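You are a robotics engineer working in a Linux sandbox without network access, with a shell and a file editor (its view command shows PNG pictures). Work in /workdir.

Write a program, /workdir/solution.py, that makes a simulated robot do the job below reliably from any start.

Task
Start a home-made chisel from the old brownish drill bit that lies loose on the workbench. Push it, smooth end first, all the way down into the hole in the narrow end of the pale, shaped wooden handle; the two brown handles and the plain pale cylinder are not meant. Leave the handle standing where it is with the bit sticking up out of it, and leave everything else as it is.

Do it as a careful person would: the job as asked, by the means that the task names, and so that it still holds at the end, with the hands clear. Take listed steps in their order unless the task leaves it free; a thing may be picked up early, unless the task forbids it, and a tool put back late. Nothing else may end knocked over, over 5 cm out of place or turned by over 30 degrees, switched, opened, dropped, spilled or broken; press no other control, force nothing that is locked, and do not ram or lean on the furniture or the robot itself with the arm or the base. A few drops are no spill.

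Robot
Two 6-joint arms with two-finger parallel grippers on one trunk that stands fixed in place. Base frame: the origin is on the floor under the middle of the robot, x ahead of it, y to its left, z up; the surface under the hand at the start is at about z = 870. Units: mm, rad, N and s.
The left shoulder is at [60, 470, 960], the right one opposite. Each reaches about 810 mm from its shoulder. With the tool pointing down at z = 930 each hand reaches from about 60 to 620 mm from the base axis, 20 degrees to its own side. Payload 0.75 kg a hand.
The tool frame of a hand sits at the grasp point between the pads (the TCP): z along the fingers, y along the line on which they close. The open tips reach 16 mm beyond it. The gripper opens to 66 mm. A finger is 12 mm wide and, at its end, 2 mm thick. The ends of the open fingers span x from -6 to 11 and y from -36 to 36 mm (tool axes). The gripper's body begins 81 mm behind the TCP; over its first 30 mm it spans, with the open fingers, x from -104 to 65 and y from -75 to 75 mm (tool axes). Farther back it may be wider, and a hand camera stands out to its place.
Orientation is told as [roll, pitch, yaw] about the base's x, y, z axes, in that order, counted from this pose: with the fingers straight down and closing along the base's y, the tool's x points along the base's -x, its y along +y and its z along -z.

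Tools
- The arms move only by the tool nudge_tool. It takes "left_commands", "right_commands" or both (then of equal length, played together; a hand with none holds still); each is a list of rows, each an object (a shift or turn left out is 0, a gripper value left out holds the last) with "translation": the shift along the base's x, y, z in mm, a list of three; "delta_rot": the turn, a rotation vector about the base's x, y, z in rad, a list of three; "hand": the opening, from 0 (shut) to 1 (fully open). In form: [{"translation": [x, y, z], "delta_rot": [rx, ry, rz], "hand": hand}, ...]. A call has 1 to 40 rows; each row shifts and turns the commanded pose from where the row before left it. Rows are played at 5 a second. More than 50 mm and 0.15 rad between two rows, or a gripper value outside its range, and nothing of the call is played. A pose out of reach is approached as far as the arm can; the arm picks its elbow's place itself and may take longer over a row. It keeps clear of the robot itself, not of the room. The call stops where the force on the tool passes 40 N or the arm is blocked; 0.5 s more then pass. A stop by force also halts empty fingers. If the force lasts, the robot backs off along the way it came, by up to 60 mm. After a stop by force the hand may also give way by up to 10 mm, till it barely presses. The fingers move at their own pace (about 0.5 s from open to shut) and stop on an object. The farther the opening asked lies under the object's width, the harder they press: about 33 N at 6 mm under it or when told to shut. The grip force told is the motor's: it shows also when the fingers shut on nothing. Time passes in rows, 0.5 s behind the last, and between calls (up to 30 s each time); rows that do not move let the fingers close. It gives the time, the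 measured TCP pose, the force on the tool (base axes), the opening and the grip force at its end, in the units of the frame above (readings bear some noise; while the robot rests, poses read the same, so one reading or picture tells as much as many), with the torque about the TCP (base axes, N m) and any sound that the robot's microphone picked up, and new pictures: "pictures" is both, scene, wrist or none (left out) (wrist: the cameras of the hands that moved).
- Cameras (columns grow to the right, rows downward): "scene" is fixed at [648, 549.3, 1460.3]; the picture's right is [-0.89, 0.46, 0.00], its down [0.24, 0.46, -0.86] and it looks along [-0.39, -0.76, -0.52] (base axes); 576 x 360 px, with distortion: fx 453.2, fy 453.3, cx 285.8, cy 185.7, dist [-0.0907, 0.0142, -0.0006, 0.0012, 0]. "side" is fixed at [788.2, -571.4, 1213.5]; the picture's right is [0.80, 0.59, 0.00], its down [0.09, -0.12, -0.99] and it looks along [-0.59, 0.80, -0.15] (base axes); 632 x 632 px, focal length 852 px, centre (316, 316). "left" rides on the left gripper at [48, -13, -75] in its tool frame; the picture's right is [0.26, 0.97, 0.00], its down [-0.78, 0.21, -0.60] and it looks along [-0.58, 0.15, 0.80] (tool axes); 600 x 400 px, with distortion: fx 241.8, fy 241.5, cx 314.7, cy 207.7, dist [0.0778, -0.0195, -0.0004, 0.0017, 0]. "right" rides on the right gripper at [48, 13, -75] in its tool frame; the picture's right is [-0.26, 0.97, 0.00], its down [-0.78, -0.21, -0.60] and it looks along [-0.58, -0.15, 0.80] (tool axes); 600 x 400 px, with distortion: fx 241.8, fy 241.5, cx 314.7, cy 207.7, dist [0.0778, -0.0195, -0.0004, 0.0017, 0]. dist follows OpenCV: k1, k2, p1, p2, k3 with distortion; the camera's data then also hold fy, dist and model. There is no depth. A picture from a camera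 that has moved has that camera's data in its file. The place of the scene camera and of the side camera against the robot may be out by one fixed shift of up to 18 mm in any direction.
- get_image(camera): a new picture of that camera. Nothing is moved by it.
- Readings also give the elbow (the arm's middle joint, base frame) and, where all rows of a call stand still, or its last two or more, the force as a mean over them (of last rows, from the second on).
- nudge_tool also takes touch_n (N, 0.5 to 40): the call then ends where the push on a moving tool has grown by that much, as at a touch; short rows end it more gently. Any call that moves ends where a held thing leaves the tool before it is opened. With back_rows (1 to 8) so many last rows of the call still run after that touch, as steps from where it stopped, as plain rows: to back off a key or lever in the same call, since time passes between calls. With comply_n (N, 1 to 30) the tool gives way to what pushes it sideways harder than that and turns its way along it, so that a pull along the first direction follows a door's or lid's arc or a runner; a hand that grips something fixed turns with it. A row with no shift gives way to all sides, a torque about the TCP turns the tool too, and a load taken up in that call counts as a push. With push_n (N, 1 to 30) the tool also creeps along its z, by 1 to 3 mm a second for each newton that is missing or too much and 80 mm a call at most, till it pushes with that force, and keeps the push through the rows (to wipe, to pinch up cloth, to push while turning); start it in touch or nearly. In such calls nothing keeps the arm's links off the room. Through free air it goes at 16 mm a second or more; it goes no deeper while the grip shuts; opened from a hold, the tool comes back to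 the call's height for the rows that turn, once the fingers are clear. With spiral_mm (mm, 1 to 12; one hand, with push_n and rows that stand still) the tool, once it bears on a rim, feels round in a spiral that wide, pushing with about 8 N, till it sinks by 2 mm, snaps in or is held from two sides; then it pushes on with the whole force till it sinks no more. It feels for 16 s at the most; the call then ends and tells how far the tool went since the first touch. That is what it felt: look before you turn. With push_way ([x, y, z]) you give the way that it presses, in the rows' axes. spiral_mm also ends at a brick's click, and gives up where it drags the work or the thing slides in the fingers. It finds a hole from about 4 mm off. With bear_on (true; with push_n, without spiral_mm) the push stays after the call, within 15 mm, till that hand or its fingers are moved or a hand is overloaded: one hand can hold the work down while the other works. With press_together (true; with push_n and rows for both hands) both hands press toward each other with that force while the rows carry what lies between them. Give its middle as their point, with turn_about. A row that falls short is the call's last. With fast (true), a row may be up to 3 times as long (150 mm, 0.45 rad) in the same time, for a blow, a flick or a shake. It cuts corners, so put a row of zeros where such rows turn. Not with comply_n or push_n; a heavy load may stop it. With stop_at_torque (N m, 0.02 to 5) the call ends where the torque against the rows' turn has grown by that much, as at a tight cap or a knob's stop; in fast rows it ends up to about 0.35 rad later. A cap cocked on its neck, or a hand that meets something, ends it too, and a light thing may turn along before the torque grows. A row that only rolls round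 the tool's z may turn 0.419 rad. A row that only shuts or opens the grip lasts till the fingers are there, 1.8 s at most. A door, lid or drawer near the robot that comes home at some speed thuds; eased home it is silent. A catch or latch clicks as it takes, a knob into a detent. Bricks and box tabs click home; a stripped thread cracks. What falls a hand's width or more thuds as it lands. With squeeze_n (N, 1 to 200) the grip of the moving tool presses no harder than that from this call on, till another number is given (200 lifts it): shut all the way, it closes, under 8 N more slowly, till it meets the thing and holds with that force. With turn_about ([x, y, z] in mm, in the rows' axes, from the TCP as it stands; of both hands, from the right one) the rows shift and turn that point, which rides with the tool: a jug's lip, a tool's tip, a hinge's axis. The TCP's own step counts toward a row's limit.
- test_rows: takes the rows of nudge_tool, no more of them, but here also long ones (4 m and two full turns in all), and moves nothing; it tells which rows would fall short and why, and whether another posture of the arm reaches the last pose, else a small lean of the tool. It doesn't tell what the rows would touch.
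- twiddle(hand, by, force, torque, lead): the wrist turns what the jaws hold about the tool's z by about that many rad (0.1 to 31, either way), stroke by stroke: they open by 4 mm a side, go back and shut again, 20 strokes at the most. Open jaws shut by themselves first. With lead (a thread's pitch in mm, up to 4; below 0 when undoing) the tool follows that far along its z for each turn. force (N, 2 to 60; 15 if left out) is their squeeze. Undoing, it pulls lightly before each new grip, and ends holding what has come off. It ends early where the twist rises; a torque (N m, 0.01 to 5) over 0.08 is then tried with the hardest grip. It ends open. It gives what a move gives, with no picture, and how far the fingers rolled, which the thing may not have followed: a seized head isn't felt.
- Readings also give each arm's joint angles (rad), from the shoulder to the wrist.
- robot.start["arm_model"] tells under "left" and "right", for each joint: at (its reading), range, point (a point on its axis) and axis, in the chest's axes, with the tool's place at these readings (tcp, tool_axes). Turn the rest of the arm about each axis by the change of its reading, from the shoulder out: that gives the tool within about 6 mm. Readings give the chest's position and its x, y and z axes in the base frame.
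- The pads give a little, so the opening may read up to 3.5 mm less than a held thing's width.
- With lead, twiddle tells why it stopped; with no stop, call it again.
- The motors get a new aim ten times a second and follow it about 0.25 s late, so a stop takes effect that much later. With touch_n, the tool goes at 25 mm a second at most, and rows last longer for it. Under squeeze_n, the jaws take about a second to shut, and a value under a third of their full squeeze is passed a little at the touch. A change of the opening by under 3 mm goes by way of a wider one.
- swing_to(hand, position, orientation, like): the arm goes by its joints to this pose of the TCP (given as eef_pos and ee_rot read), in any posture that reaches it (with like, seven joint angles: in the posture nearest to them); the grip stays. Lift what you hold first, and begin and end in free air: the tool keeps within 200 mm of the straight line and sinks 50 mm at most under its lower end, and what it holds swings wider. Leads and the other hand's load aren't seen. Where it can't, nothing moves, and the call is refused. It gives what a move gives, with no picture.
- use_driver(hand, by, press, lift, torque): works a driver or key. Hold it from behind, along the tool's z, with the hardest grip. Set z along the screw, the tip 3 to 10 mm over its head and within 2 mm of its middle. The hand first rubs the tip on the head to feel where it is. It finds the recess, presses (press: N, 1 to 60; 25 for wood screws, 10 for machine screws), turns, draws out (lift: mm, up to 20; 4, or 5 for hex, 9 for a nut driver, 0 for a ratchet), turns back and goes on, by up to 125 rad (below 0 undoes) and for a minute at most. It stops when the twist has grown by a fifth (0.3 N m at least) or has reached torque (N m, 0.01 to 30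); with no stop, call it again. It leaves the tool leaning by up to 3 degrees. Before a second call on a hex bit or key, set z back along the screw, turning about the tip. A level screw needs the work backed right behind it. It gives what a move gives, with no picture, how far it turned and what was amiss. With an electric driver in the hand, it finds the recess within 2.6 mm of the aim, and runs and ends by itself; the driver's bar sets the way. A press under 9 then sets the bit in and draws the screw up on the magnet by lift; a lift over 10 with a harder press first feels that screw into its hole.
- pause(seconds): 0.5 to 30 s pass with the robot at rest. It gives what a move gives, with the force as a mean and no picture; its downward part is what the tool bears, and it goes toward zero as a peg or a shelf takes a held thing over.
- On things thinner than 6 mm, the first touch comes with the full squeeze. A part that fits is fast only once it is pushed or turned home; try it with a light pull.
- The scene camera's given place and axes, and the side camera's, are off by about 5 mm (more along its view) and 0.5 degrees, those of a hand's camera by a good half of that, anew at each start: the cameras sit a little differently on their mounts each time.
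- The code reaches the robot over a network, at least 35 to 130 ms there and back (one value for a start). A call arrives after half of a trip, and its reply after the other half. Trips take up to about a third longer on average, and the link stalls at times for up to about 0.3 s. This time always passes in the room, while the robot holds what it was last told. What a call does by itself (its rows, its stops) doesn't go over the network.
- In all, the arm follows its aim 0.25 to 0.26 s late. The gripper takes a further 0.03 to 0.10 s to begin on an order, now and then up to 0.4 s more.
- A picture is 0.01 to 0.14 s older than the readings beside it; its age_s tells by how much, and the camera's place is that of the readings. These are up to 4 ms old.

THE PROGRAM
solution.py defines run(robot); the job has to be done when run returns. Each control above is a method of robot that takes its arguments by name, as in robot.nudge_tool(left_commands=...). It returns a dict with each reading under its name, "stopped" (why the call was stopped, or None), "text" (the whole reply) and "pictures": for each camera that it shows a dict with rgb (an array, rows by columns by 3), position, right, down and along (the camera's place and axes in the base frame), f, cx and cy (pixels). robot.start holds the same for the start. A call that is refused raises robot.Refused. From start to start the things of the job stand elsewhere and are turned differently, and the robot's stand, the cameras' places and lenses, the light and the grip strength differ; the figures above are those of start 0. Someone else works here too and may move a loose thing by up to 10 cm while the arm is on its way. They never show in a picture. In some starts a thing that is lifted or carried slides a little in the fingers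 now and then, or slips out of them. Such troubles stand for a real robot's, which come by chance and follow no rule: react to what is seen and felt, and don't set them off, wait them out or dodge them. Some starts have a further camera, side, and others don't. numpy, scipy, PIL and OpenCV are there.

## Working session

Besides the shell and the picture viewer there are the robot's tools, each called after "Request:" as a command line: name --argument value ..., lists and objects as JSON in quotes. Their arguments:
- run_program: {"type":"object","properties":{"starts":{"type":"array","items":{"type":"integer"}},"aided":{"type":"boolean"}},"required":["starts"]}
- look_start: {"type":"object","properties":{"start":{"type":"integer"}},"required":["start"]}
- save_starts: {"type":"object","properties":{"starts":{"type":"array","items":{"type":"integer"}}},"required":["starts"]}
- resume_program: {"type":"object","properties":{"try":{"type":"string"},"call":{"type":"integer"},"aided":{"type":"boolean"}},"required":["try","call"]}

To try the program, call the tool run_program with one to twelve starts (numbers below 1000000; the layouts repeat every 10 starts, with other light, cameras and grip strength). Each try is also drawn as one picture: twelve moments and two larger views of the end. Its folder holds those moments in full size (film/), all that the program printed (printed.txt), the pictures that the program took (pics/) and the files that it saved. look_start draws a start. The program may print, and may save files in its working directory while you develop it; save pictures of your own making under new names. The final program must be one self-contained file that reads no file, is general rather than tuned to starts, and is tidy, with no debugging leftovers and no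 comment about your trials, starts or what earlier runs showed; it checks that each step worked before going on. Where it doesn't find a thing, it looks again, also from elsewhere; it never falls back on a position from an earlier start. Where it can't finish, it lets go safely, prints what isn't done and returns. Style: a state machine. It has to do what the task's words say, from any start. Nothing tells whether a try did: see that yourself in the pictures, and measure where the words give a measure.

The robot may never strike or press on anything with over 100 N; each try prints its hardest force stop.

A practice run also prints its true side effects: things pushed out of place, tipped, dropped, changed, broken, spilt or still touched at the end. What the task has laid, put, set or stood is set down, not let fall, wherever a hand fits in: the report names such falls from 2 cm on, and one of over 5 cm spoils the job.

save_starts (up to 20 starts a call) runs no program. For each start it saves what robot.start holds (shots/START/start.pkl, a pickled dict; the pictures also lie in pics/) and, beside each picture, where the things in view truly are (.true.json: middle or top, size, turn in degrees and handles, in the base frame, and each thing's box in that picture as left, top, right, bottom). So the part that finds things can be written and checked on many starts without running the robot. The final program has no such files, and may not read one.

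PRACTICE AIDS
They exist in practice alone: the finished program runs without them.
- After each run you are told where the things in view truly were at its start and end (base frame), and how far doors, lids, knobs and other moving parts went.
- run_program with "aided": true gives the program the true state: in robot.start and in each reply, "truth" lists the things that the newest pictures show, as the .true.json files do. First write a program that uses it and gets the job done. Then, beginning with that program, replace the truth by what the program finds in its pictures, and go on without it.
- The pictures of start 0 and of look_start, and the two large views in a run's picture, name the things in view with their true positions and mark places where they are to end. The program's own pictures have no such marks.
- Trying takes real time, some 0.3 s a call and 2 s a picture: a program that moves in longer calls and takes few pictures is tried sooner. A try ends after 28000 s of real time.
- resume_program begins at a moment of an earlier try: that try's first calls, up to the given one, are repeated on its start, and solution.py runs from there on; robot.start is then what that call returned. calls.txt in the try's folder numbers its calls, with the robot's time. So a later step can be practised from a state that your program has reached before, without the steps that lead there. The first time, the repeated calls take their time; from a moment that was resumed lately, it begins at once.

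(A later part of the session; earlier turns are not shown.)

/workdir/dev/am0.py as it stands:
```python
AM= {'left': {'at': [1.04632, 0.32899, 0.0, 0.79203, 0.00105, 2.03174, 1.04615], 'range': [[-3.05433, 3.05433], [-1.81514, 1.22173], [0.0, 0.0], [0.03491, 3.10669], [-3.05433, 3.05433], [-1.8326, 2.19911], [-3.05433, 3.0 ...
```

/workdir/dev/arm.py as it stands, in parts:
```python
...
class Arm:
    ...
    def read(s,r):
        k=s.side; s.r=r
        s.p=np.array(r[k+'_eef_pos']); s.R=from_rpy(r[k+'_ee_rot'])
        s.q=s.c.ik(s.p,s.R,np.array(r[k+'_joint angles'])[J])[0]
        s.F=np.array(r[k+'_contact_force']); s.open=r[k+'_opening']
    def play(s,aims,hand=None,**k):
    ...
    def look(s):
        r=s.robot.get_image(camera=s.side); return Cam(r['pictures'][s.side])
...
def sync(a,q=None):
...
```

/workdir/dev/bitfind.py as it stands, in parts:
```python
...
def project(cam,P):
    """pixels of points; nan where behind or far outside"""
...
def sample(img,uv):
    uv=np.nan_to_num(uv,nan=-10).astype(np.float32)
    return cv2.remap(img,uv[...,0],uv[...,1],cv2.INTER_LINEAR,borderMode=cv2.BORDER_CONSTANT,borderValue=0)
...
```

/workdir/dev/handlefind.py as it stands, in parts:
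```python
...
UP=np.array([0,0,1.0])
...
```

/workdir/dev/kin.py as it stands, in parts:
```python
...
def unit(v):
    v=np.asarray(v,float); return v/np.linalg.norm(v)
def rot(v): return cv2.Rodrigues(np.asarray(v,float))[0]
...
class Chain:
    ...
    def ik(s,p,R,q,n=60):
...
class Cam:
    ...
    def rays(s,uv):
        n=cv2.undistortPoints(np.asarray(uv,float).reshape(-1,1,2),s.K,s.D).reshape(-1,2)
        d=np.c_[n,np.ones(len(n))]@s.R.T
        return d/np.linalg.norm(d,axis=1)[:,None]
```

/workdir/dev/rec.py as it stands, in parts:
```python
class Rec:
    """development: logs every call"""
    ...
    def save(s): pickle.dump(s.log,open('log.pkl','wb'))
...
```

```bash
cd /workdir; ls runs/006_start0 runs/006_start0/pics; cat runs/006_start0/printed.txt | tail -30; tail -15 runs/006_start0/calls.txt | cut -c1-200
```

```text
runs/006_start0:
calls.txt
film
film.png
log.pkl
pics
printed.txt
solution.py

runs/006_start0/pics:
000_left.json
000_left.png
000_right.json
000_right.png
000_scene.json
000_scene.png
000_side.json
000_side.png
004_left.json
004_left.png
009_left.json
009_left.png
026_left.json
026_left.png
031_left.json
031_left.png
034_right.json
034_right.png
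045_left.json
045_left.png
050_right.json
050_right.png
051_side.json
051_side.png
  left t=15.7 err [-1.1  0.8 -3.8] [ 4.  2. -1.] want [ -0.   8. -19.  -1.   8.  -1.] qerr [ 1.  3.  8. -1. -6.  1.] lo [ -9. -29.  24.  -3. -18. -15.] hi [-4. 42. 41. 21. -5.  3.]
  left t=17.4 err [-1.  -1.1 14.8] [-26. -14.  -1.] want [-1. -3. -8.  1.  6. -1.] qerr [  1. -34.   6.   5.  -1.  -1.] lo [ -9. -29.  24.  -3. -19. -15.] hi [-4. 18. 46. 21. -5.  3.]
  left t=19.0 err [-1.  -0.7  0.4] [-1.  3. -1.] want [-1. 34. -6. -5.  1.  1.] qerr [ 1.  0. -2.  3.  2. -0.] lo [ -9. -29.  24.  -3. -19. -15.] hi [-4. 18. 44. 23. -5.  3.]
  left t=20.5 err [ 0.5  1.1 -0.6] [ 6. -9. -4.] want [ -1.   3.   6.  -3. -11.   0.] qerr [  2.  -2.   5. -11.  -4.   2.] lo [ -9. -30.  27.  -3. -19. -15.] hi [-4. 18. 44. 15. -7.  3.]
down 894 [354.8  78.3 893.9] [ 2.8 -4.6  6.5]
down 891 [355.1  78.7 890.4] [ 2.4 -4.1  6.6]
down 888 [355.3  78.3 887.7] [ 3.3 -4.3  6.3]
down 885 [354.9  78.4 885.7] [ 3.2 -5.4  9.7]
down 882 [355.   78.4 885.6] [-1.8  0.9 11.8]
eased [353.9  78.  886.1] [-4.7  6.3 -8. ]
closed 6.5 [353.8  77.3 887.2] [ 4.6 -4.3  0.8] 32.8
  left t=30.2 err [-0.3 -2.4  2.2] [-9. -1. -5.] want [  -0.  -54. -115.    0.  169.   -0.] qerr [ 2. -0. -7.  4. -1. -4.] lo [ -9. -30.  27.  -3. -19. -15.] hi [-4. 18. 40. 15. -7.  3.]
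lifted 5.7
  left t=32.4 err [ 1.1 -1.5  3.7] [-6.  1. -2.] want [ -22. -159.  -18.    0.  177.  -22.] qerr [ -2.   4. -19.   5.  10.  -4.] lo [ -9. -30.  22.  -3. -12. -15.] hi [-5. 21. 27. 15. -7.  0.]
  left travel t=42.0 to [ 420.    0. 1130.] err [-1.4 -7.1 -1.7] [ 17.  25. -42.  57.  20. -48.] F [  3.1 -12.7   0. ]
swung 5.7
  right travel t=47.9 to [ 400. -200. 1100.] err [-3.5 -4.7 19.2] [  4. -58.  -8.  -9. -49.  15.] F [ 1.3 -1.9  5.6]
  left t=51.3 err [ -1.7  -2.9 -11.8] [19. 24. 20.] want [-196.  341. -511.   57. -245. -150.] qerr [ 12.  19. -14.  64.  24. -58.] lo [ -9. -17.  12.  42. -12. -42.] hi [  4.  21.  17.  43.   9. -41.]
  left t=53.0 err [-1.2 -4.  -7.8] [ 8. 11.  7.] want [-12. -19.  14. -64. -24.  58.] qerr [  8.  17. -13.  27.  11. -24.] lo [ -9. -17.   3.  42. -12. -59.] hi [  9.  33.  17.  62.  17. -41.]
  left t=54.6 err [ 0.5 -2.3 -4.4] [4. 3. 7.] want [ -8. -17.  13. -27. -11.  24.] qerr [  4.  14. -13.  12.   9. -12.] lo [ -9. -17.  -7.  42. -12. -68.] hi [ 12.  43.  17.  71.  24. -41.]
  left t=56.2 err [ 0.7 -0.9  0.5] [-4.  2. -2.] want [ -4. -14.  13. -12.  -9.  12.] qerr [-1.  3. -8.  7. -4. -3.] lo [ -9. -17. -12.  42. -12. -70.] hi [ 12.  45.  17.  75.  21. -41.]
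  left t=57.9 err [-3.   0.5  2. ] [0. 0. 8.] want [ 1. -3.  8. -7.  4.  3.] qerr [  7.  -7.   6.  11.  14. -10.] lo [ -9. -17.  -8.  42.  -3. -77.] hi [ 12.  40.  17.  83.  21. -41.]
  left t=59.5 err [-0.3 -0.8 -3.6] [7. 6. 1.] want [ -7.   7.  -6. -11. -14.  10.] qerr [  2.   4.   0.  10.   1. -10.] lo [ -9. -14.  -8.  42.  -3. -84.] hi [ 13.  40.  18.  90.  21. -41.]
  left t=61.3 err [ 0.1 -0.8  1.2] [-0.  0.  1.] want [ -2.  -4.  -0. -10.  -1.  10.] qerr [  1.   2.  -8.  11.   0. -12.] lo [ -9. -14.  -8.  42.  -3. -93.] hi [ 13.  42.  18.  98.  21. -41.]
  left t=62.9 err [-0.2 -0.7  2.8] [-2. -3. -2.] want [ -1.  -2.   8. -11.  -0.  12.] qerr [ 0. -0. -6.  3. -2. -5.] lo [ -9. -14. -13.  42.  -3. -96.] hi [ 13.  42.  18.  99.  21. -41.]
  right t=66.8 err [-0.8 -2.9  7.3] [-14.   8. -19.] want [  79.  546. -461.  124.   17. -108.] qerr [  4. -29.   4.  -1. -45.  10.] lo [  2. -15.  -3.  -3. -29.  -3.] hi [  3.  42.  17.   3. -27.   3.]
  right t=68.4 err [-1.4 -0.3  3.2] [ 3.  8. -4.] want [ -4.  29.  -4.   1.  45. -10.] qerr [  3. -11.   3.   0. -12.  12.] lo [  2. -23.  -3.  -3. -38.  -3.] hi [  5.  42.  19.   3. -27.  11.]
  right t=70.0 err [-0.9  0.3 -0.3] [-4.  5. -2.] want [ -3.  11.  -3.  -0.  12. -12.] qerr [  3.  -4.   2.   0. -10.   2.] lo [  2. -26.  -3.  -3. -44.  -3.] hi [  7.  42.  20.   3. -27.  13.]
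{'name': 'old drill bit', 'centre': [565.0, -42.0, 1094.0], 'size': [114.0, 8.0, 8.0], 'yaw': -47.0, 'tilt': 92, 'foot_top_z': [1037.0, 1152.0]}
STATE [0.9553320430984125, 0.6414708276780399, 1.0677844966550976, -1.9076312550189818, 0.5329725795728524, -1.195776562753981] [-0.008971597427594373, -0.014142870154207048, -0.01251217882848438, 0.04150912857189438, -0.0025817522460155826, -0.09633563291065249] [0.013448023487645323, 0.041678616270827695, 0.017550787694735, 0.09949584944341017, 0.021317076943277943, -0.040561332208657125] [0.5210615648717665, 0.2807922362101415, 1.8773437451062622, 2.4560266489860836, 0.7617191605987738, 0.5430004353340534]
27 48.0 s get_image
28 51.3 s nudge_tool
29 53.0 s nudge_tool
30 54.6 s nudge_tool
31 56.2 s nudge_tool
32 57.9 s nudge_tool
33 59.5 s nudge_tool
34 61.3 s nudge_tool
35 62.9 s nudge_tool
36 63.1 s get_image
37 66.8 s nudge_tool
38 68.4 s nudge_tool
39 70.0 s nudge_tool
40 70.2 s get_image
41 70.3 s get_image
```

```bash
cd /workdir; python3 -c "
import cv2
a=cv2.imread('runs/006_start0/pics/045_left.png');b=cv2.imread('runs/006_start0/pics/050_right.png')
import numpy as np
cv2.imwrite('view/a.png',cv2.resize(a,None,fx=2,fy=2,interpolation=cv2.INTER_CUBIC));cv2.imwrite('view/b.png',cv2.resize(b,None,fx=2,fy=2,interpolation=cv2.INTER_CUBIC))"
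```

```text
(no output)
```

View /workdir/view/a.png

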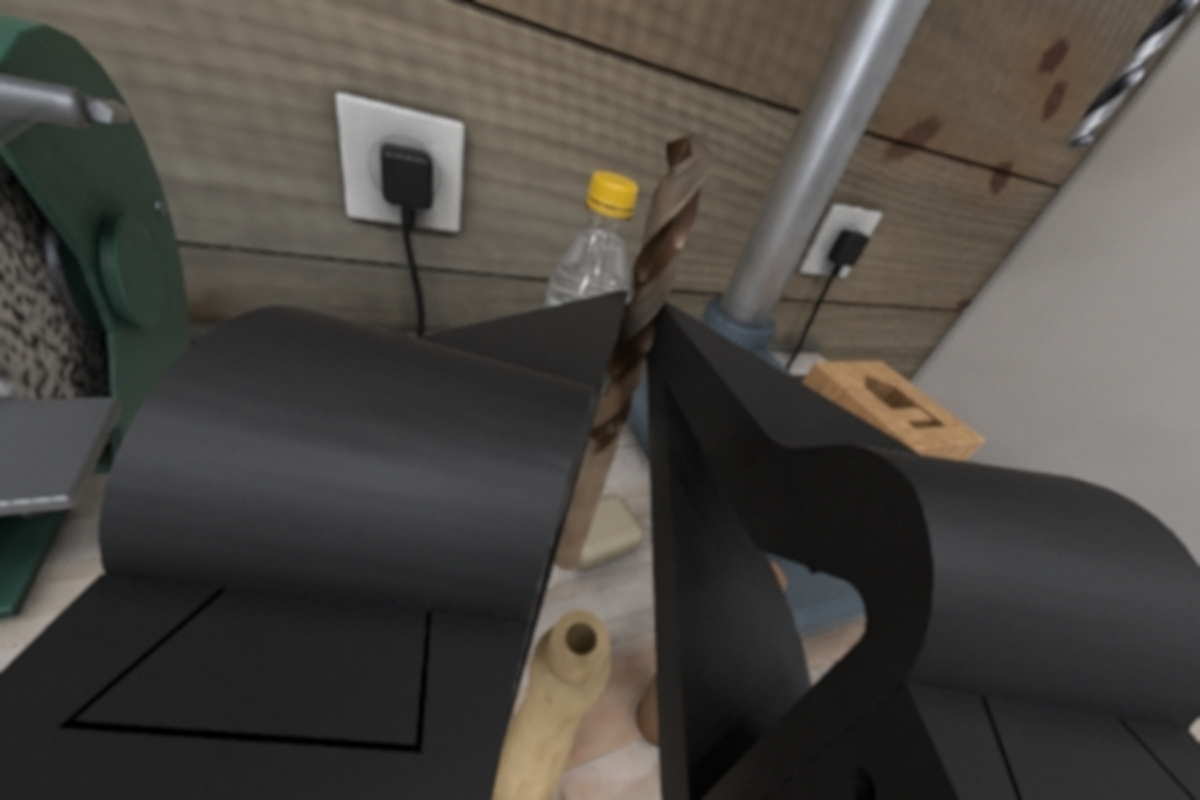

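View /workdir/view/b.png

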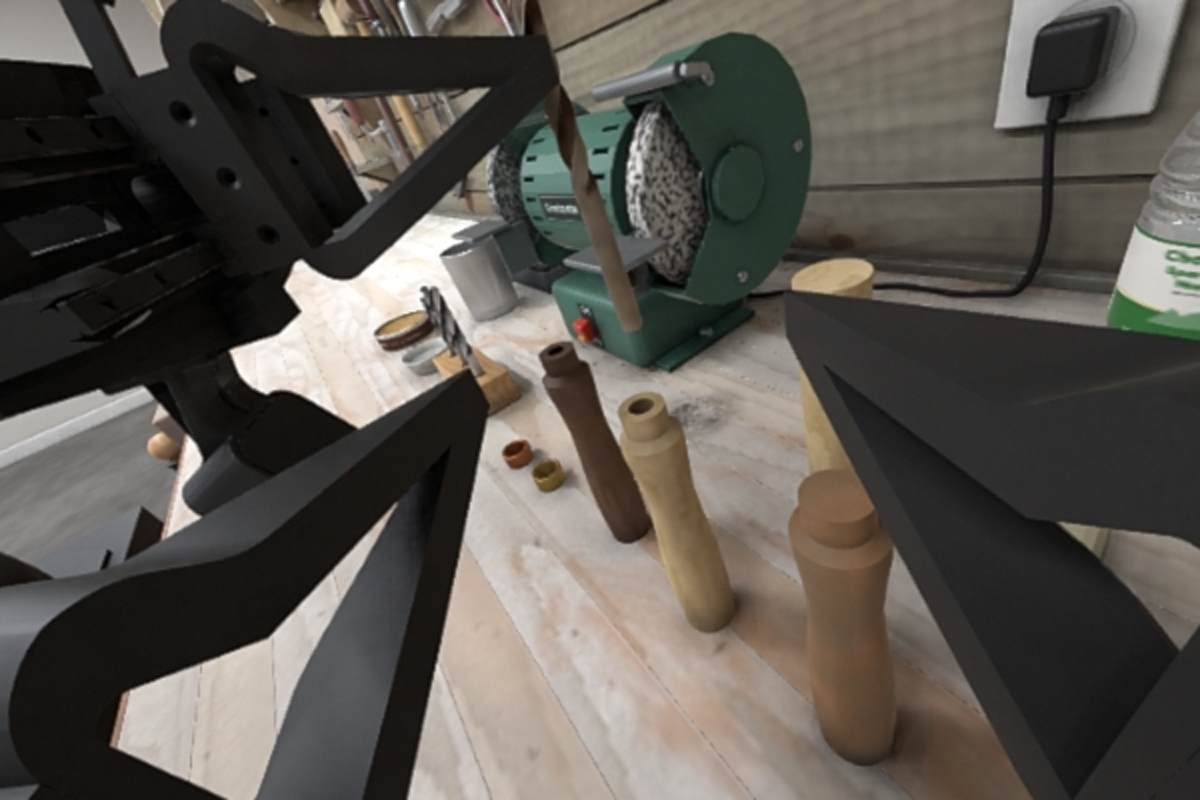

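```bash
cd /workdir; python3 -c "
import cv2, numpy as np
a=cv2.imread('runs/006_start0/pics/045_left.png');b=cv2.imread('runs/006_start0/pics/050_right.png')
A=cv2.resize(a[220:380,240:340],None,fx=6,fy=6,interpolation=cv2.INTER_CUBIC)
B=cv2.resize(b[100:260,270:370],None,fx=6,fy=6,interpolation=cv2.INTER_CUBIC)
cv2.imwrite('view/a.png',np.hstack([A,B]))"; cat shots/0/pics/000_side.true.json | head -c 2500
```

```text
{"time_s": 0.0, "things": [{"name": "old drill bit", "centre": [371.0, 70.0, 874.0], "size": [114.0, 8.0, 8.0], "yaw": -27.0, "tilt": 0, "foot_top_z": [870.0, 878.0], "box": [329, 523, 396, 575]}, {"name": "ash chisel handle bore", "top": [555.0, -50.0, 970.0], "size": [10.0, 10.0], "yaw": -90.0}, {"name": "cherry chisel handle", "centre": [560.0, -130.0, 940.0], "size": [29.0, 29.0, 140.0], "yaw": -90.0, "tilt": 0, "foot_top_z": [870.0, 1010.0], "box": [417, 512, 462, 632]}, {"name": "walnut chisel handle", "centre": [560.0, 30.0, 940.0], "size": [29.0, 29.0, 140.0], "yaw": -90.0, "tilt": 0, "foot_top_z": [870.0, 1010.0], "box": [518, 449, 560, 632]}, {"name": "ash chisel handle", "centre": [555.0, -50.0, 940.0], "size": [29.0, 29.0, 140.0], "yaw": -90.0, "tilt": 0, "foot_top_z": [870.0, 1010.0], "box": [465, 476, 510, 632]}, {"name": "brass ferrule", "centre": [545.0, 120.0, 877.0], "size": [24.0, 23.0, 14.0], "yaw": -90.0, "tilt": 0, "foot_top_z": [870.0, 883.0], "box": [557, 560, 575, 587]}, {"name": "copper ferrule", "centre": [540.0, 170.0, 877.0], "size": [24.0, 23.0, 14.0], "yaw": -90.0, "tilt": 0, "foot_top_z": [870.0, 883.0], "box": [561, 540, 589, 565]}, {"name": "right eye shield", "centre": [670.0, 115.0, 1099.0], "handles": [[638.0, 115.0, 1099.0]], "moves": "turns", "axis": [0.0, 1.0, 0.0], "pivot": [708.0, 115.0, 1098.0], "now": -0.0, "shut_open":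 [0.0, 70.0]}, {"name": "boring jig thumbscrew", "centre": [581.0, -310.0, 1004.0], "handles": [[568.0, -310.0, 1004.0]], "moves": "turns", "axis": [1.0, 0.0, 0.0], "pivot": [606.0, -310.0, 1004.0], "now": 0.0, "shut_open": [0.0, 900.0]}, {"name": "thick drill bit", "centre": [565.0, 288.0, 939.0], "size": [127.0, 9.0, 10.0], "yaw": 124.0, "tilt": 90, "foot_top_z": [876.0, 1003.0]}, {"name": "medium drill bit", "centre": [565.0, 330.0, 936.0], "size": [121.0, 8.0, 8.0], "yaw": 93.0, "tilt": 90, "foot_top_z": [876.0, 997.0]}, {"name": "boring jig shoe", "centre": [637.0, -310.0, 1004.0], "moves": "slides", "axis": [1.0, 0.0, 0.0], "now": 0.0, "shut_open": [0.0, 5.0]}]}
```

View /workdir/view/a.png

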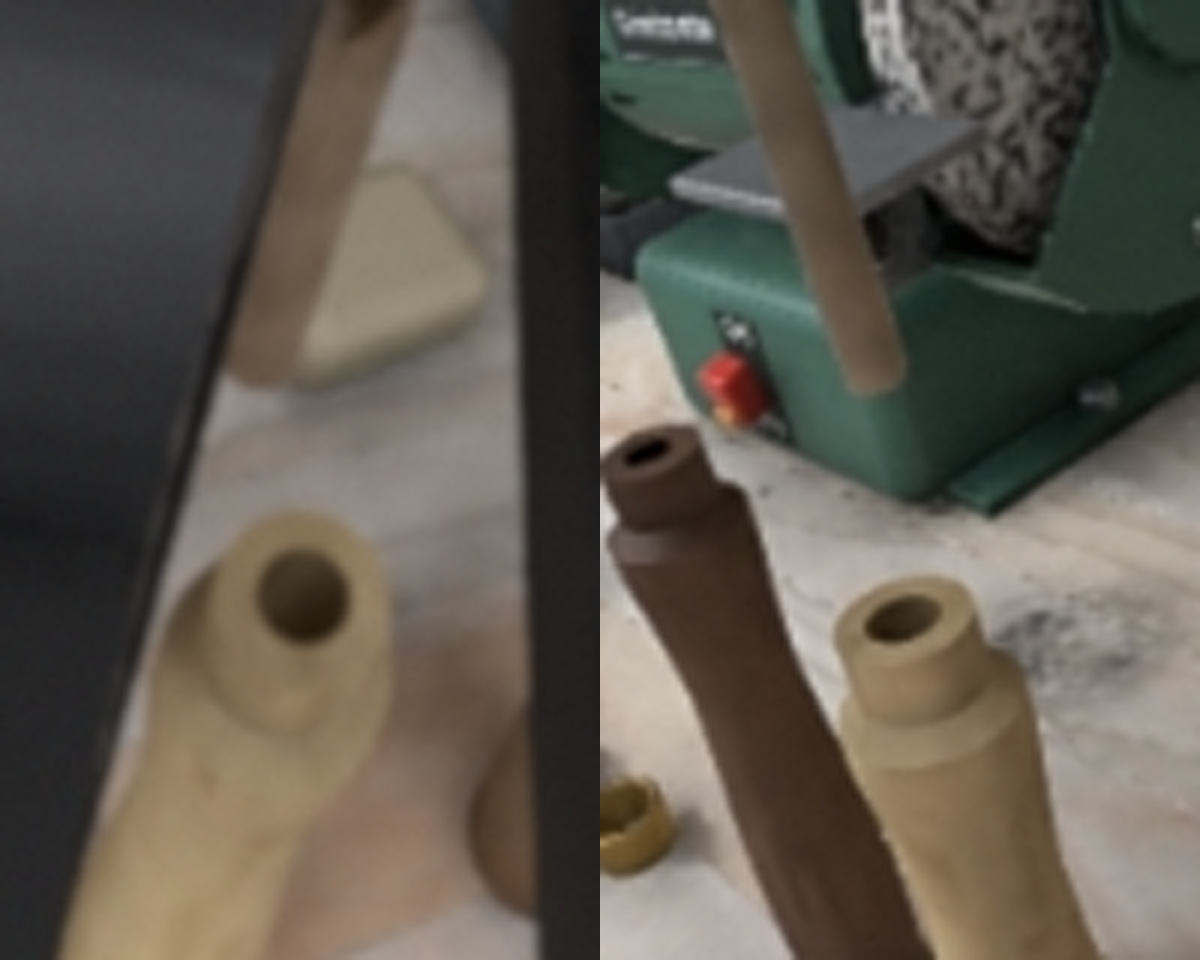

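```bash
cd /workdir/dev; cat > fit.py <<'EOF'
from scipy.interpolate import PchipInterpolator
BODY=PchipInterpolator(PROFILE[:,0],PROFILE[:,1])
SHANK=42.0
def cross_axes(axis,toward):
    e1=unit(toward-(toward@axis)*axis); return e1,np.cross(axis,e1)
def limbs(base,axis,eye,z,r,slope=0.0):
    """rows of (point, tangent, outward) along both sides of a turned shape"""
    v=eye-base; e1,e2=cross_axes(axis,v)
    r=r+0*z; slope=slope+0*z
    c=np.clip((r+slope*(v@axis-z))/(v@e1),-0.99,0.99)[:,None]; out=[]
    for side in (-1,1):
        u=c*e1+side*np.sqrt(1-c*c)*e2
        out.append(np.stack([base+z[:,None]*axis+r[:,None]*u,axis+slope[:,None]*u,u],1))
    return np.concatenate(out)
def rim(base,axis,eye,z,r,degrees):
    e1,e2=cross_axes(axis,eye-base); a=np.radians(degrees)[:,None]
    u=np.cos(a)*e1+np.sin(a)*e2
    return np.stack([base+z*axis+r*u,np.cross(axis,u),u],1)
def handle_outline(top,axis,eye):
    foot=top-HANDLE_HEIGHT*axis; z=np.arange(5,124,3.0)
    hole=rim(foot,axis,eye,HANDLE_HEIGHT,HOLE_RADIUS,np.arange(0,360,15.)); hole[:,2]*=-1
    return np.concatenate([hole,
        rim(foot,axis,eye,HANDLE_HEIGHT,NECK_RADIUS,np.arange(96,265,12.)),
        limbs(foot,axis,eye,np.array([136.,138.5]),NECK_RADIUS),
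        limbs(foot,axis,eye,z,BODY(z),BODY(z,1)),
        rim(foot,axis,eye,0,PROFILE[0,1],np.arange(-72,73,12.))])
def shank_outline(tip,axis,eye):
    return np.concatenate([rim(tip,axis,eye,0,BIT_RADIUS,np.arange(-60,61,15.)),
                           limbs(tip,axis,eye,np.arange(1.5,SHANK,1.5),BIT_RADIUS)])
def in_picture(cam,outline):
    uv,ahead,out=project(cam,outline[:,0]),project(cam,outline[:,0]+0.1*outline[:,1]),project(cam,outline[:,0]+0.1*outline[:,2])
    n=(ahead-uv)[:,::-1]*[1,-1]; n/=np.linalg.norm(n,axis=1,keepdims=True)
    return uv,n*np.sign(np.sum(n*(out-uv),1,keepdims=True))
MIX=np.float32([[1/3,1/3,1/3],[1.5,-1.5,0],[0,1.5,-1.5]])
def prepare(cam):
    cam.img=(cam.rgb.astype(np.float32)+8)@MIX.T
    return cam
def find_edges(cam,uv,n,reach):
    """offset along n of the likeliest edge, its strength, and colours inside and outside"""
    s=np.arange(-reach-3,reach+3.1,0.5); t=n[:,::-1]*[1,-1]
    line=uv[:,None]+s[None,:,None]*n[:,None]
    prof=np.mean([sample(cam.img,line+k*t[:,None]) for k in (-0.8,0,0.8)],0)
    d=2*np.linalg.norm(ndimage.gaussian_filter1d(prof,1.5,axis=1,order=1,mode='nearest'),axis=2)
    rel=d/(ndimage.uniform_filter1d(prof[...,0],7,axis=1)+10)
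    peak=(d>=np.roll(d,1,1))&(d>np.roll(d,-1,1))&(np.abs(s)<=reach)
    like=np.where(peak,rel/(rel+0.06),0)*np.exp(-0.5*(s/(0.6*reach))**2)
    k=np.clip(like.argmax(1),5,len(s)-6); i=np.arange(len(uv))
    a,b,c=d[i,k-1],d[i,k],d[i,k+1]
    off=s[k]+0.25*(a-c)/np.minimum(a-2*b+c,-1e-6)
    ok=(like.max(1)>0)&(prof[...,0].min(1)>7)
    return np.where(ok,off,0),np.where(ok,rel[i,k],0),prof[i,k-5],prof[i,k+5]
def lean(axis,w):
    e1,e2=cross_axes(axis,np.array([1.,0.1,0])); return unit(axis+w[0]*e1+w[1]*e2)
def fit_outline(cams,outline,point,axis,prior,reaches,usable):
    """moves a turned shape till its outline lies on the edges in all pictures"""
    x=np.zeros(5); steps=np.diag([0.05,0.05,0.05,5e-4,5e-4])
    def pose(x): return point+x[:3],lean(axis,x[3:])
    for reach in reaches:
        A=[];b=[];w=[];fits=[]
        for cam in cams:
            uv,n=in_picture(cam,outline(*pose(x),cam.c))
            off,strength,inner,outer=find_edges(cam,uv,n,reach)
            good=strength**2/(strength**2+0.04**2)*usable(cam,inner,outer)
            A.append(np.nan_to_num(np.column_stack([np.sum((project(cam,outline(*pose(x+d),cam.c)[:,0])-uv)*n,1)/d.sum() for d in steps])))
            b.append(off);w.append(good);fits.append((uv,n,off,good))
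        A,b,w=map(np.concatenate,(A,b,w)); P=np.diag(1/np.asarray(prior,float)**2); dx=np.zeros(5)
        for scale in (0.6*reach,0.3*reach,0.2*reach,0.2*reach):
            W=w/(1+((b-A@dx)/scale)**2)**2
            info=A.T@(W[:,None]*A)+P
            dx=np.linalg.solve(info,A.T@(W*b)-P@x)
        x+=dx
    return (*pose(x),np.linalg.inv(info),fits)
def edge_maps(cam):
    g=cv2.GaussianBlur(cam.img,(0,0),1.0)
    gx,gy=(cv2.Sobel(g,cv2.CV_32F,a,1-a,scale=1/8) for a in (1,0))
    out=[]
    for a in np.arange(8)*np.pi/8:
        along=np.linalg.norm(gx*math.cos(a)+gy*math.sin(a),axis=2); across=np.linalg.norm(gy*math.cos(a)-gx*math.sin(a),axis=2)
        e=np.clip(along-1.5*across,0,None)/(g[...,0]+10)
        out.append(cv2.GaussianBlur(e/(e+0.03),(0,0),1.0))
    return np.array(out)
def draw(cam,fit,name,z=4):
    uv,n,off,good=fit
    im=cv2.resize(cam.rgb[...,::-1],None,fx=z,fy=z,interpolation=cv2.INTER_CUBIC)
    for p,m,o,g in zip(uv,n,off,good):
        if not np.isfinite(p).all(): continue
        a=(p+.5)*z-.5; e=(p+o*m+.5)*z-.5
        cv2.circle(im,tuple(np.round(a*16).astype(int)),16,(255,0,0),-1,cv2.LINE_AA,4)
        if g>0.3: cv2.circle(im,tuple(np.round(e*16).astype(int)),16,(0,0,255),-1,cv2.LINE_AA,4)
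    lo=np.maximum(np.nanmin(uv,0)-15,0)*z; hi=(np.nanmax(uv,0)+15)*z
    im=im[int(lo[1]):int(hi[1]),int(lo[0]):int(hi[0])]
    if name: cv2.imwrite(name,im)
    return im
def hcat(ims):
    h=max(i.shape[0] for i in ims); return np.hstack([np.pad(i,((0,h-i.shape[0]),(0,4),(0,0))) for i in ims])
EOF
cat > tf.py <<'EOF'
from kin import *
for f in ('bitfind','handlefind','fit'): exec(open(f+'.py').read())
log=pickle.load(open('../runs/006_start0/log.pkl','rb'))
cams=[(k['camera'],prepare(Cam(r['pictures'][k['camera']]))) for n,k,r,_ in log if n=='get_image']
print([c[0] for c in cams])
ims=[]
for (name,cam),px in ((cams[5],(290.3,319)),(cams[6],(320.5,203))):
    d=cam.rays([px])[0]; top=cam.c+d*(1010-cam.c[2])/d[2]
    def us(cam,i,o): return (i[:,2]/i[:,0]>0.15)
    t,a,cov,fits=fit_outline([cam],handle_outline,top,UP,[10,10,10,.06,.06],[6,6,4,3,2,2,2],us)
    print(name,top,t,a,np.sqrt(np.diag(cov)))
    ims.append(draw(cam,fits[0],None,6))
    print(fits[0][2].round(1))
cv2.imwrite('../view/a.png',hcat(ims))
EOF
python3 tf.py
```

```text
['left', 'left', 'left', 'left', 'right', 'left', 'right', 'side']
left [ 551.19  -61.32 1010.  ] [ 549.81  -59.87 1013.53] [-0.04  0.01  1.  ] [0.8  0.65 1.68 0.01 0.01]
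[-0.  -0.1 -0.  -0.1 -0.1 -0.1 -0.2 -0.2 -0.2 -0.2 -0.1 -0.1 -0.1 -0.1 -0.  -0.1 -0.1 -0.1 -0.  -0.  -0.1 -0.  -0.  -0.1  0.6  0.2  0.  -0.   0.  -0.  -0.1 -0.1 -0.1 -0.  -0.1 -0.1  0.   0.1  0.2
  0.  -0.2  0.7  0.   0.  -0.2 -0.3 -0.4 -0.4 -0.3 -0.3 -0.3 -0.2 -0.1 -0.2 -0.1  0.1  0.3  0.6  0.9  1.2  1.5  2.   0.   0.   0.   0.1  0.2  0.1  0.   0.   0.1  0.2  0.2  0.2  0.1 -0.  -0.   0.
  0.   0.1  0.1 -0.2 -0.3  0.   0.   0.   1.7  1.6  1.5  1.1  1.   0.9  0.9  0.7  0.3  0.1  0.1 -0.1  0.1 -0.1 -0.1 -0.  -0.1 -0.1 -0.  -0.  -0.  -0.2 -0.3 -0.1 -0.  -0.1 -0.1 -0.2 -0.3 -0.4 -0.
  0.   0.5  0.6  0.8  0.9  1.   0.1  0.4  1.4  0.   0.   0.   0.   0.   0.   0.   0.   0.   0. ]
right [ 541.27  -53.78 1010.  ] [ 546.88  -41.49 1000.95] [-0.01  0.03  1.  ] [0.86 1.68 1.25 0.01 0.01]
[ 0.1  0.1  0.1  0.  -0.  -0.1  0.   0.1  0.  -0.  -0.1 -0.1 -0.   0.   0.1  0.2  0.2  0.2  0.3  0.3  0.3  0.3  0.2  0.1 -0.1 -0.  -0.  -0.   0.  -0.   0.   0.  -0.  -0.1 -0.1 -0.2 -0.2 -0.3 -0.4
 -0.4 -0.3  0.1  0.2 -0.1 -0.3 -0.5 -0.4 -0.2 -0.1 -0.  -0.1 -0.4 -0.3 -0.1 -0.  -0.3 -0.2  0.3  0.5  0.2  0.1  0.1  0.1  0.   0.1  0.   0.1 -0.  -0.   0.2  0.8  0.8  0.7  0.6  0.3  0.2 -0.1  0.1
 -0.4 -0.3 -0.1  0.1  0.1 -0.1 -0.2 -0.2  0.4  0.3  0.4  0.4  0.3  0.3  0.2  0.  -0.  -0.1 -0.1  0.   0.2  0.1 -0.1 -0.2 -0.1  0.1  0.  -0.1 -0.2 -0.4 -0.3 -0.3 -0.3 -0.5 -0.6 -0.5 -0.5 -0.5 -0.5
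 -0.3 -0.4 -0.2 -0.3 -0.1 -0.   0.   0.  -0.  -0.   0.1  0.  -0.  -0.1  0.1  0.2  0.5  0.  -0.3]/workdir/dev/tf.py:9: RuntimeWarning: invalid value encountered in divide
  def us(cam,i,o): return (i[:,2]/i[:,0]>0.15)
```

View /workdir/view/a.png

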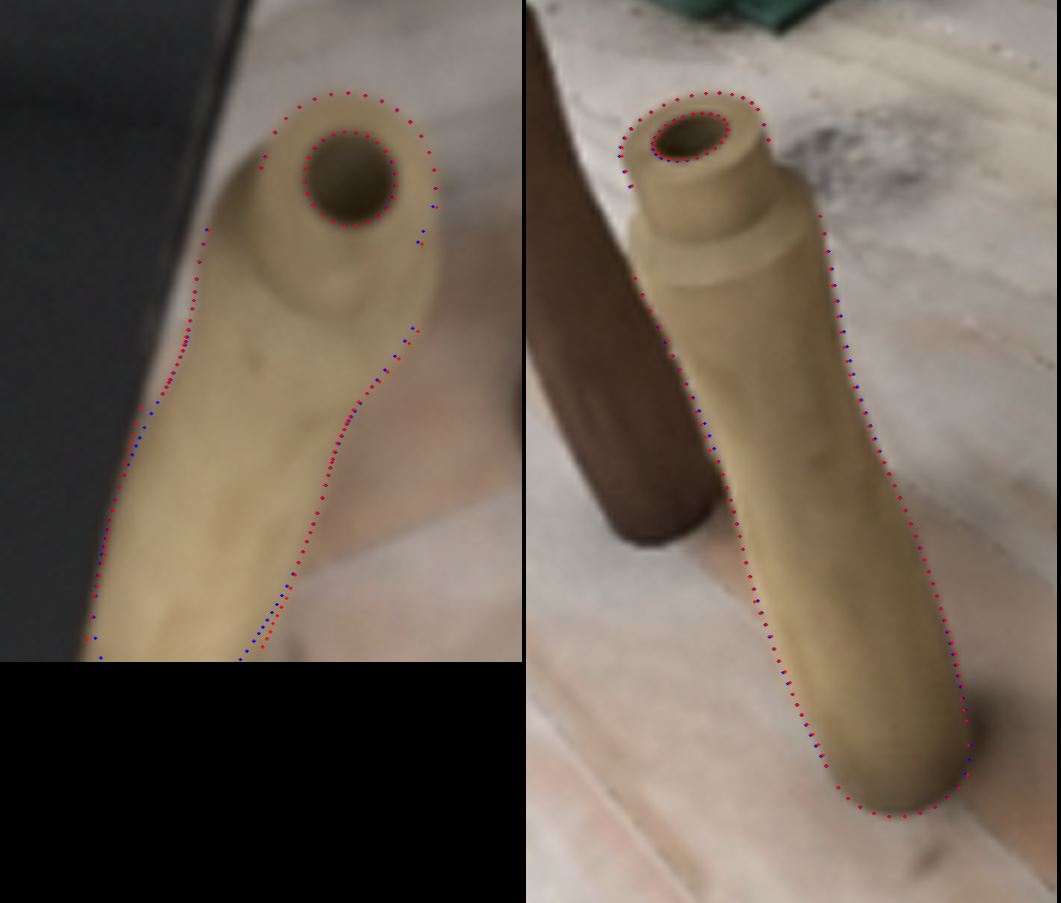

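```bash
cd /workdir/dev; cat >> fit.py <<'EOF'
import copy
def align(a,b):
    """smallest rotation that takes a to b"""
    w=np.cross(a,b); s=np.linalg.norm(w)
    return rot(w/(s+1e-12)*math.atan2(s,a@b))
def seen_from(cam,top,axis):
    """the camera in the frame of the handle: origin in the mouth of the hole, z along it"""
    Q=align(axis,UP); new=copy.copy(cam); new.c=Q@(cam.c-top); new.R=Q@cam.R; new.Q=Q
    return new
EOF
cat >> tf.py <<'EOF'
V=[]
for (name,cam),px in ((cams[5],(290.3,319)),(cams[6],(320.5,203))):
    d=cam.rays([px])[0]; top=cam.c+d*(1010-cam.c[2])/d[2]
    t,a,cov,fits=fit_outline([cam],handle_outline,top,UP,[10,10,10,.06,.06],[6,6,4,3,2,2,2],us)
    V.append(seen_from(cam,t,a)); print(V[-1].c)
def ub(cam,i,o): return (i[:,1]>0.1*i[:,0])&((o[:,0]>50)|(np.abs(o[:,1])>6))
t,a,cov,fits=fit_outline(V,shank_outline,np.array([10,8,27.]),UP,[10,10,10,.1,.1],[8,6,4,3,2,2,2],ub)
print(t,np.degrees(a[:2]),np.sqrt(np.diag(cov)))
for f in fits: print(f[2].round(1)); print(f[3].round(1))
cv2.imwrite('../view/a.png',hcat([draw(c,f,None,8) for c,f in zip(V,fits)]))
print([t for t in log[-1][2]['truth'] if 'old' in t['name']])
EOF
python3 tf.py 2>&1 | tail -22
```

```text
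left [ 551.19  -61.32 1010.  ] [ 549.81  -59.87 1013.53] [-0.04  0.01  1.  ] [0.8  0.65 1.68 0.01 0.01]
[-0.  -0.1 -0.  -0.1 -0.1 -0.1 -0.2 -0.2 -0.2 -0.2 -0.1 -0.1 -0.1 -0.1 -0.  -0.1 -0.1 -0.1 -0.  -0.  -0.1 -0.  -0.  -0.1  0.6  0.2  0.  -0.   0.  -0.  -0.1 -0.1 -0.1 -0.  -0.1 -0.1  0.   0.1  0.2
  0.  -0.2  0.7  0.   0.  -0.2 -0.3 -0.4 -0.4 -0.3 -0.3 -0.3 -0.2 -0.1 -0.2 -0.1  0.1  0.3  0.6  0.9  1.2  1.5  2.   0.   0.   0.   0.1  0.2  0.1  0.   0.   0.1  0.2  0.2  0.2  0.1 -0.  -0.   0.
  0.   0.1  0.1 -0.2 -0.3  0.   0.   0.   1.7  1.6  1.5  1.1  1.   0.9  0.9  0.7  0.3  0.1  0.1 -0.1  0.1 -0.1 -0.1 -0.  -0.1 -0.1 -0.  -0.  -0.  -0.2 -0.3 -0.1 -0.  -0.1 -0.1 -0.2 -0.3 -0.4 -0.
  0.   0.5  0.6  0.8  0.9  1.   0.1  0.4  1.4  0.   0.   0.   0.   0.   0.   0.   0.   0.   0. ]
right [ 541.27  -53.78 1010.  ] [ 546.88  -41.49 1000.95] [-0.01  0.03  1.  ] [0.86 1.68 1.25 0.01 0.01]
[ 0.1  0.1  0.1  0.  -0.  -0.1  0.   0.1  0.  -0.  -0.1 -0.1 -0.   0.   0.1  0.2  0.2  0.2  0.3  0.3  0.3  0.3  0.2  0.1 -0.1 -0.  -0.  -0.   0.  -0.   0.   0.  -0.  -0.1 -0.1 -0.2 -0.2 -0.3 -0.4
 -0.4 -0.3  0.1  0.2 -0.1 -0.3 -0.5 -0.4 -0.2 -0.1 -0.  -0.1 -0.4 -0.3 -0.1 -0.  -0.3 -0.2  0.3  0.5  0.2  0.1  0.1  0.1  0.   0.1  0.   0.1 -0.  -0.   0.2  0.8  0.8  0.7  0.6  0.3  0.2 -0.1  0.1
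 -0.4 -0.3 -0.1  0.1  0.1 -0.1 -0.2 -0.2  0.4  0.3  0.4  0.4  0.3  0.3  0.2  0.  -0.  -0.1 -0.1  0.   0.2  0.1 -0.1 -0.2 -0.1  0.1  0.  -0.1 -0.2 -0.4 -0.3 -0.3 -0.3 -0.5 -0.6 -0.5 -0.5 -0.5 -0.5
 -0.3 -0.4 -0.2 -0.3 -0.1 -0.   0.   0.  -0.  -0.   0.1  0.  -0.  -0.1  0.1  0.2  0.5  0.  -0.3]
[-61.31  55.72 155.64]
[ -66.8  -140.36  103.6 ]
[11.78  8.8  26.98] [-2.83 -1.76] [0.25 0.26 0.35 0.01 0.01]
[-0.   1.2 -1.4  0.   0.3  0.   1.4  1.1  1.9 -0.3 -0.2 -0.   0.1  0.1  0.1  0.2  0.3  0.6  0.9  1.   1.   0.9  1.   1.2  1.4  1.1  1.1 -1.5 -1.4 -1.3 -1.  -0.7 -0.5 -0.3 -0.2  0.1 -0.3  0.1  0.6
  1.2  1.2  1.2  1.   0.8  0.8  0.6  0.5  0.4  0.2  0.1 -0.2 -0.3 -0.5 -0.6 -0.8 -1.  -1.4 -1.5 -1.4 -1.9 -2.  -2.   0. ]
[0.9 0.  0.  0.  0.  0.  0.  0.  0.  0.9 0.9 0.9 0.9 0.9 1.  1.  0.9 0.9 0.9 0.9 0.9 0.9 0.9 0.8 0.8 0.7 0.8 0.9 0.9 0.9 0.9 0.9 0.9 0.9 1.  1.  0.6 0.5 0.5 0.6 0.7 0.8 0.9 0.9 0.9 0.9 0.9 0.9 0.9
 0.9 0.9 0.9 0.8 0.8 0.8 0.8 0.8 0.8 0.8 0.8 0.9 0.9 0. ]
[-0.3 -0.2 -0.   0.1  0.1  0.2  0.2 -0.  -0.3 -0.  -0.   0.1  0.2  0.2  0.1  0.   0.2  0.3  0.3  0.3  0.2  0.2  0.2  0.5 -0.6 -0.2 -0.2 -0.5 -0.5 -0.5 -0.6 -0.1 -0.1 -0.1 -0.3 -0.   0.2  0.2  0.2
  0.4  0.4  0.3  0.3  0.4  0.8  0.4  0.3  0.3  0.5  0.1 -0.2 -0.1 -0.1 -0.1 -0.1 -0.1 -0.1 -0.1 -0.   0.1  0.  -0.1 -0.1]
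[0.9 0.9 0.9 1.  1.  1.  1.  1.  1.  0.9 0.9 0.9 0.9 0.9 0.9 0.9 1.  0.9 0.9 1.  0.9 1.  1.  1.  0.9 0.9 0.8 0.8 0.8 0.9 0.8 0.9 0.9 0.9 0.9 0.9 1.  1.  1.  1.  1.  1.  0.9 0.9 0.  0.  0.  0.  0.
 0.8 0.9 0.9 1.  1.  1.  1.  0.9 0.9 0.9 0.9 0.9 1.  1. ]
[{'name': 'old drill bit', 'centre': [565.0, -42.0, 1094.0], 'size': [114.0, 8.0, 8.0], 'yaw': -47.0, 'tilt': 92, 'foot_top_z': [1037.0, 1152.0]}]
```

View /workdir/view/a.png

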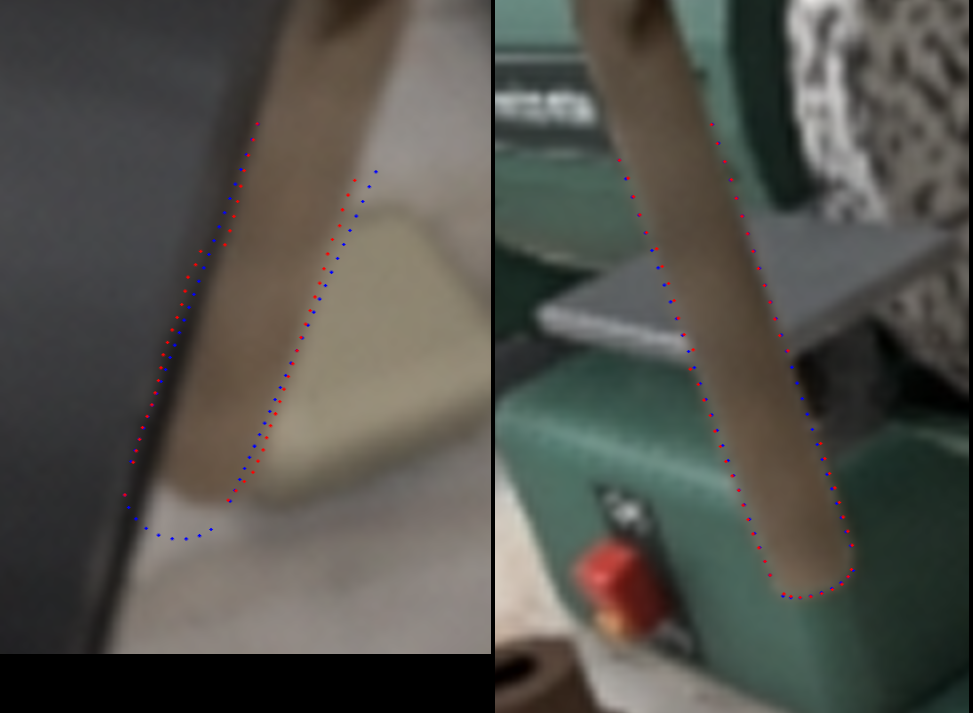

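```bash
cd /workdir/dev; sed -i 's/usable(cam,inner,outer)/usable(cam,shape,inner,outer)/; s/uv,n=in_picture(cam,outline(\*pose(x),cam.c))/shape=outline(*pose(x),cam.c); uv,n=in_picture(cam,shape)/; s/SHANK=42.0/SHANK=48.0/' fit.py
cat > e6.py <<'EOF'
def run(robot):
    robot=Rec(robot)
    try: body(robot)
    finally: robot.save()
def tr(r):
    return [(t['name'][:3],t['centre'],t['tilt'],t['foot_top_z']) for t in r.get('truth',[]) if t['name'] in('old drill bit','ash chisel handle')]
def us(cam,shape,i,o): return (i[:,2]>0.15*i[:,0])&((o[:,0]>55)|(np.abs(o[:,1])>6)|(np.arange(len(i))<24))
def ub(cam,shape,i,o):
    ok=i[:,1]>0.1*i[:,0]
    if cam.free is not None: ok&=(shape[:,2]@cam.Q@cam.free>0.5)&(np.arange(len(i))>=9)
    return ok
def body(robot):
    if 'arm_model' not in robot.start: robot.start['arm_model']=AM
    L=Arm(robot,'left'); O=Arm(robot,'right')
    sync(L)
    H=[[np.array([549.81,-59.87,1013.53]),unit([-0.04,0.01,1])],[np.array([546.88,-41.49,1000.95]),unit([-.01,.03,1])]]
    st={'tip':np.array([-77.,0,12]),'ax':np.array([1.,0,0])}
    def measure(first=False,obs=True):
        V=[]
        for h,a in zip(H,(L,O)):
            cam=prepare(a.look()); cam.free=L.R[:,1] if a is L else None
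            h[0],h[1],cov,f=fit_outline([cam],handle_outline,h[0],h[1],[3,3,3,.02,.02],[5,3,2,2],us)
            V.append(seen_from(cam,*h))
        Q=V[0].Q
        tip=Q@(L.p+L.R@st['tip']-H[0][0]); ax=Q@L.R@st['ax']
        t,a,cov,f=fit_outline(V,shank_outline,tip,ax,[5,5,5,.05,.05],[9,8,6,4,3,2,2] if first else [3,2,2],ub)
        st['tip']=L.R.T@(Q.T@t+H[0][0]-L.p); st['ax']=L.R.T@Q.T@a
        print('   seen tip',t,'tilt',np.degrees(a[:2]),'pred',tip,'in tool',st['tip'],'H',H[0][0],np.degrees(H[0][1][:2]),H[1][0],np.degrees(H[1][1][:2]),tr(robot.log[-1][2]))
        return t,a
    def now():
        Q=align(H[0][1],UP); return Q@(L.p+L.R@st['tip']-H[0][0]),Q@L.R@st['ax']
    def goal(h):
        R=align(L.R@st['ax'],H[0][1])@L.R
        return H[0][0]+h*H[0][1]-R@st['tip'],R
    def step(h,gain=1.0):
        q=L.c.ik(*goal(h),L.q)[0]; want=q-L.q; q0=L.q
        L.play([L.aim+gain*want]); t,a=now()
        print('step',round(h,1),'tip',t,'tilt',np.degrees(a[:2]),'want',(1000*want).round(),'got',(1000*(L.q-q0)).round(),'lag',(1000*(L.q-L.aim)).round(),'F',L.F)
    measure(True)
    for h in (35,35,32,29,26,23,20): step(h)
    measure()
    for h in (17,14,11,8): step(h)
    measure()
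    for h in (5,3): step(h)
    measure()
EOF
cat kin.py rec.py am0.py bitfind.py handlefind.py fit.py arm.py e6.py > ../solution.py
```

```text
(no output)
```

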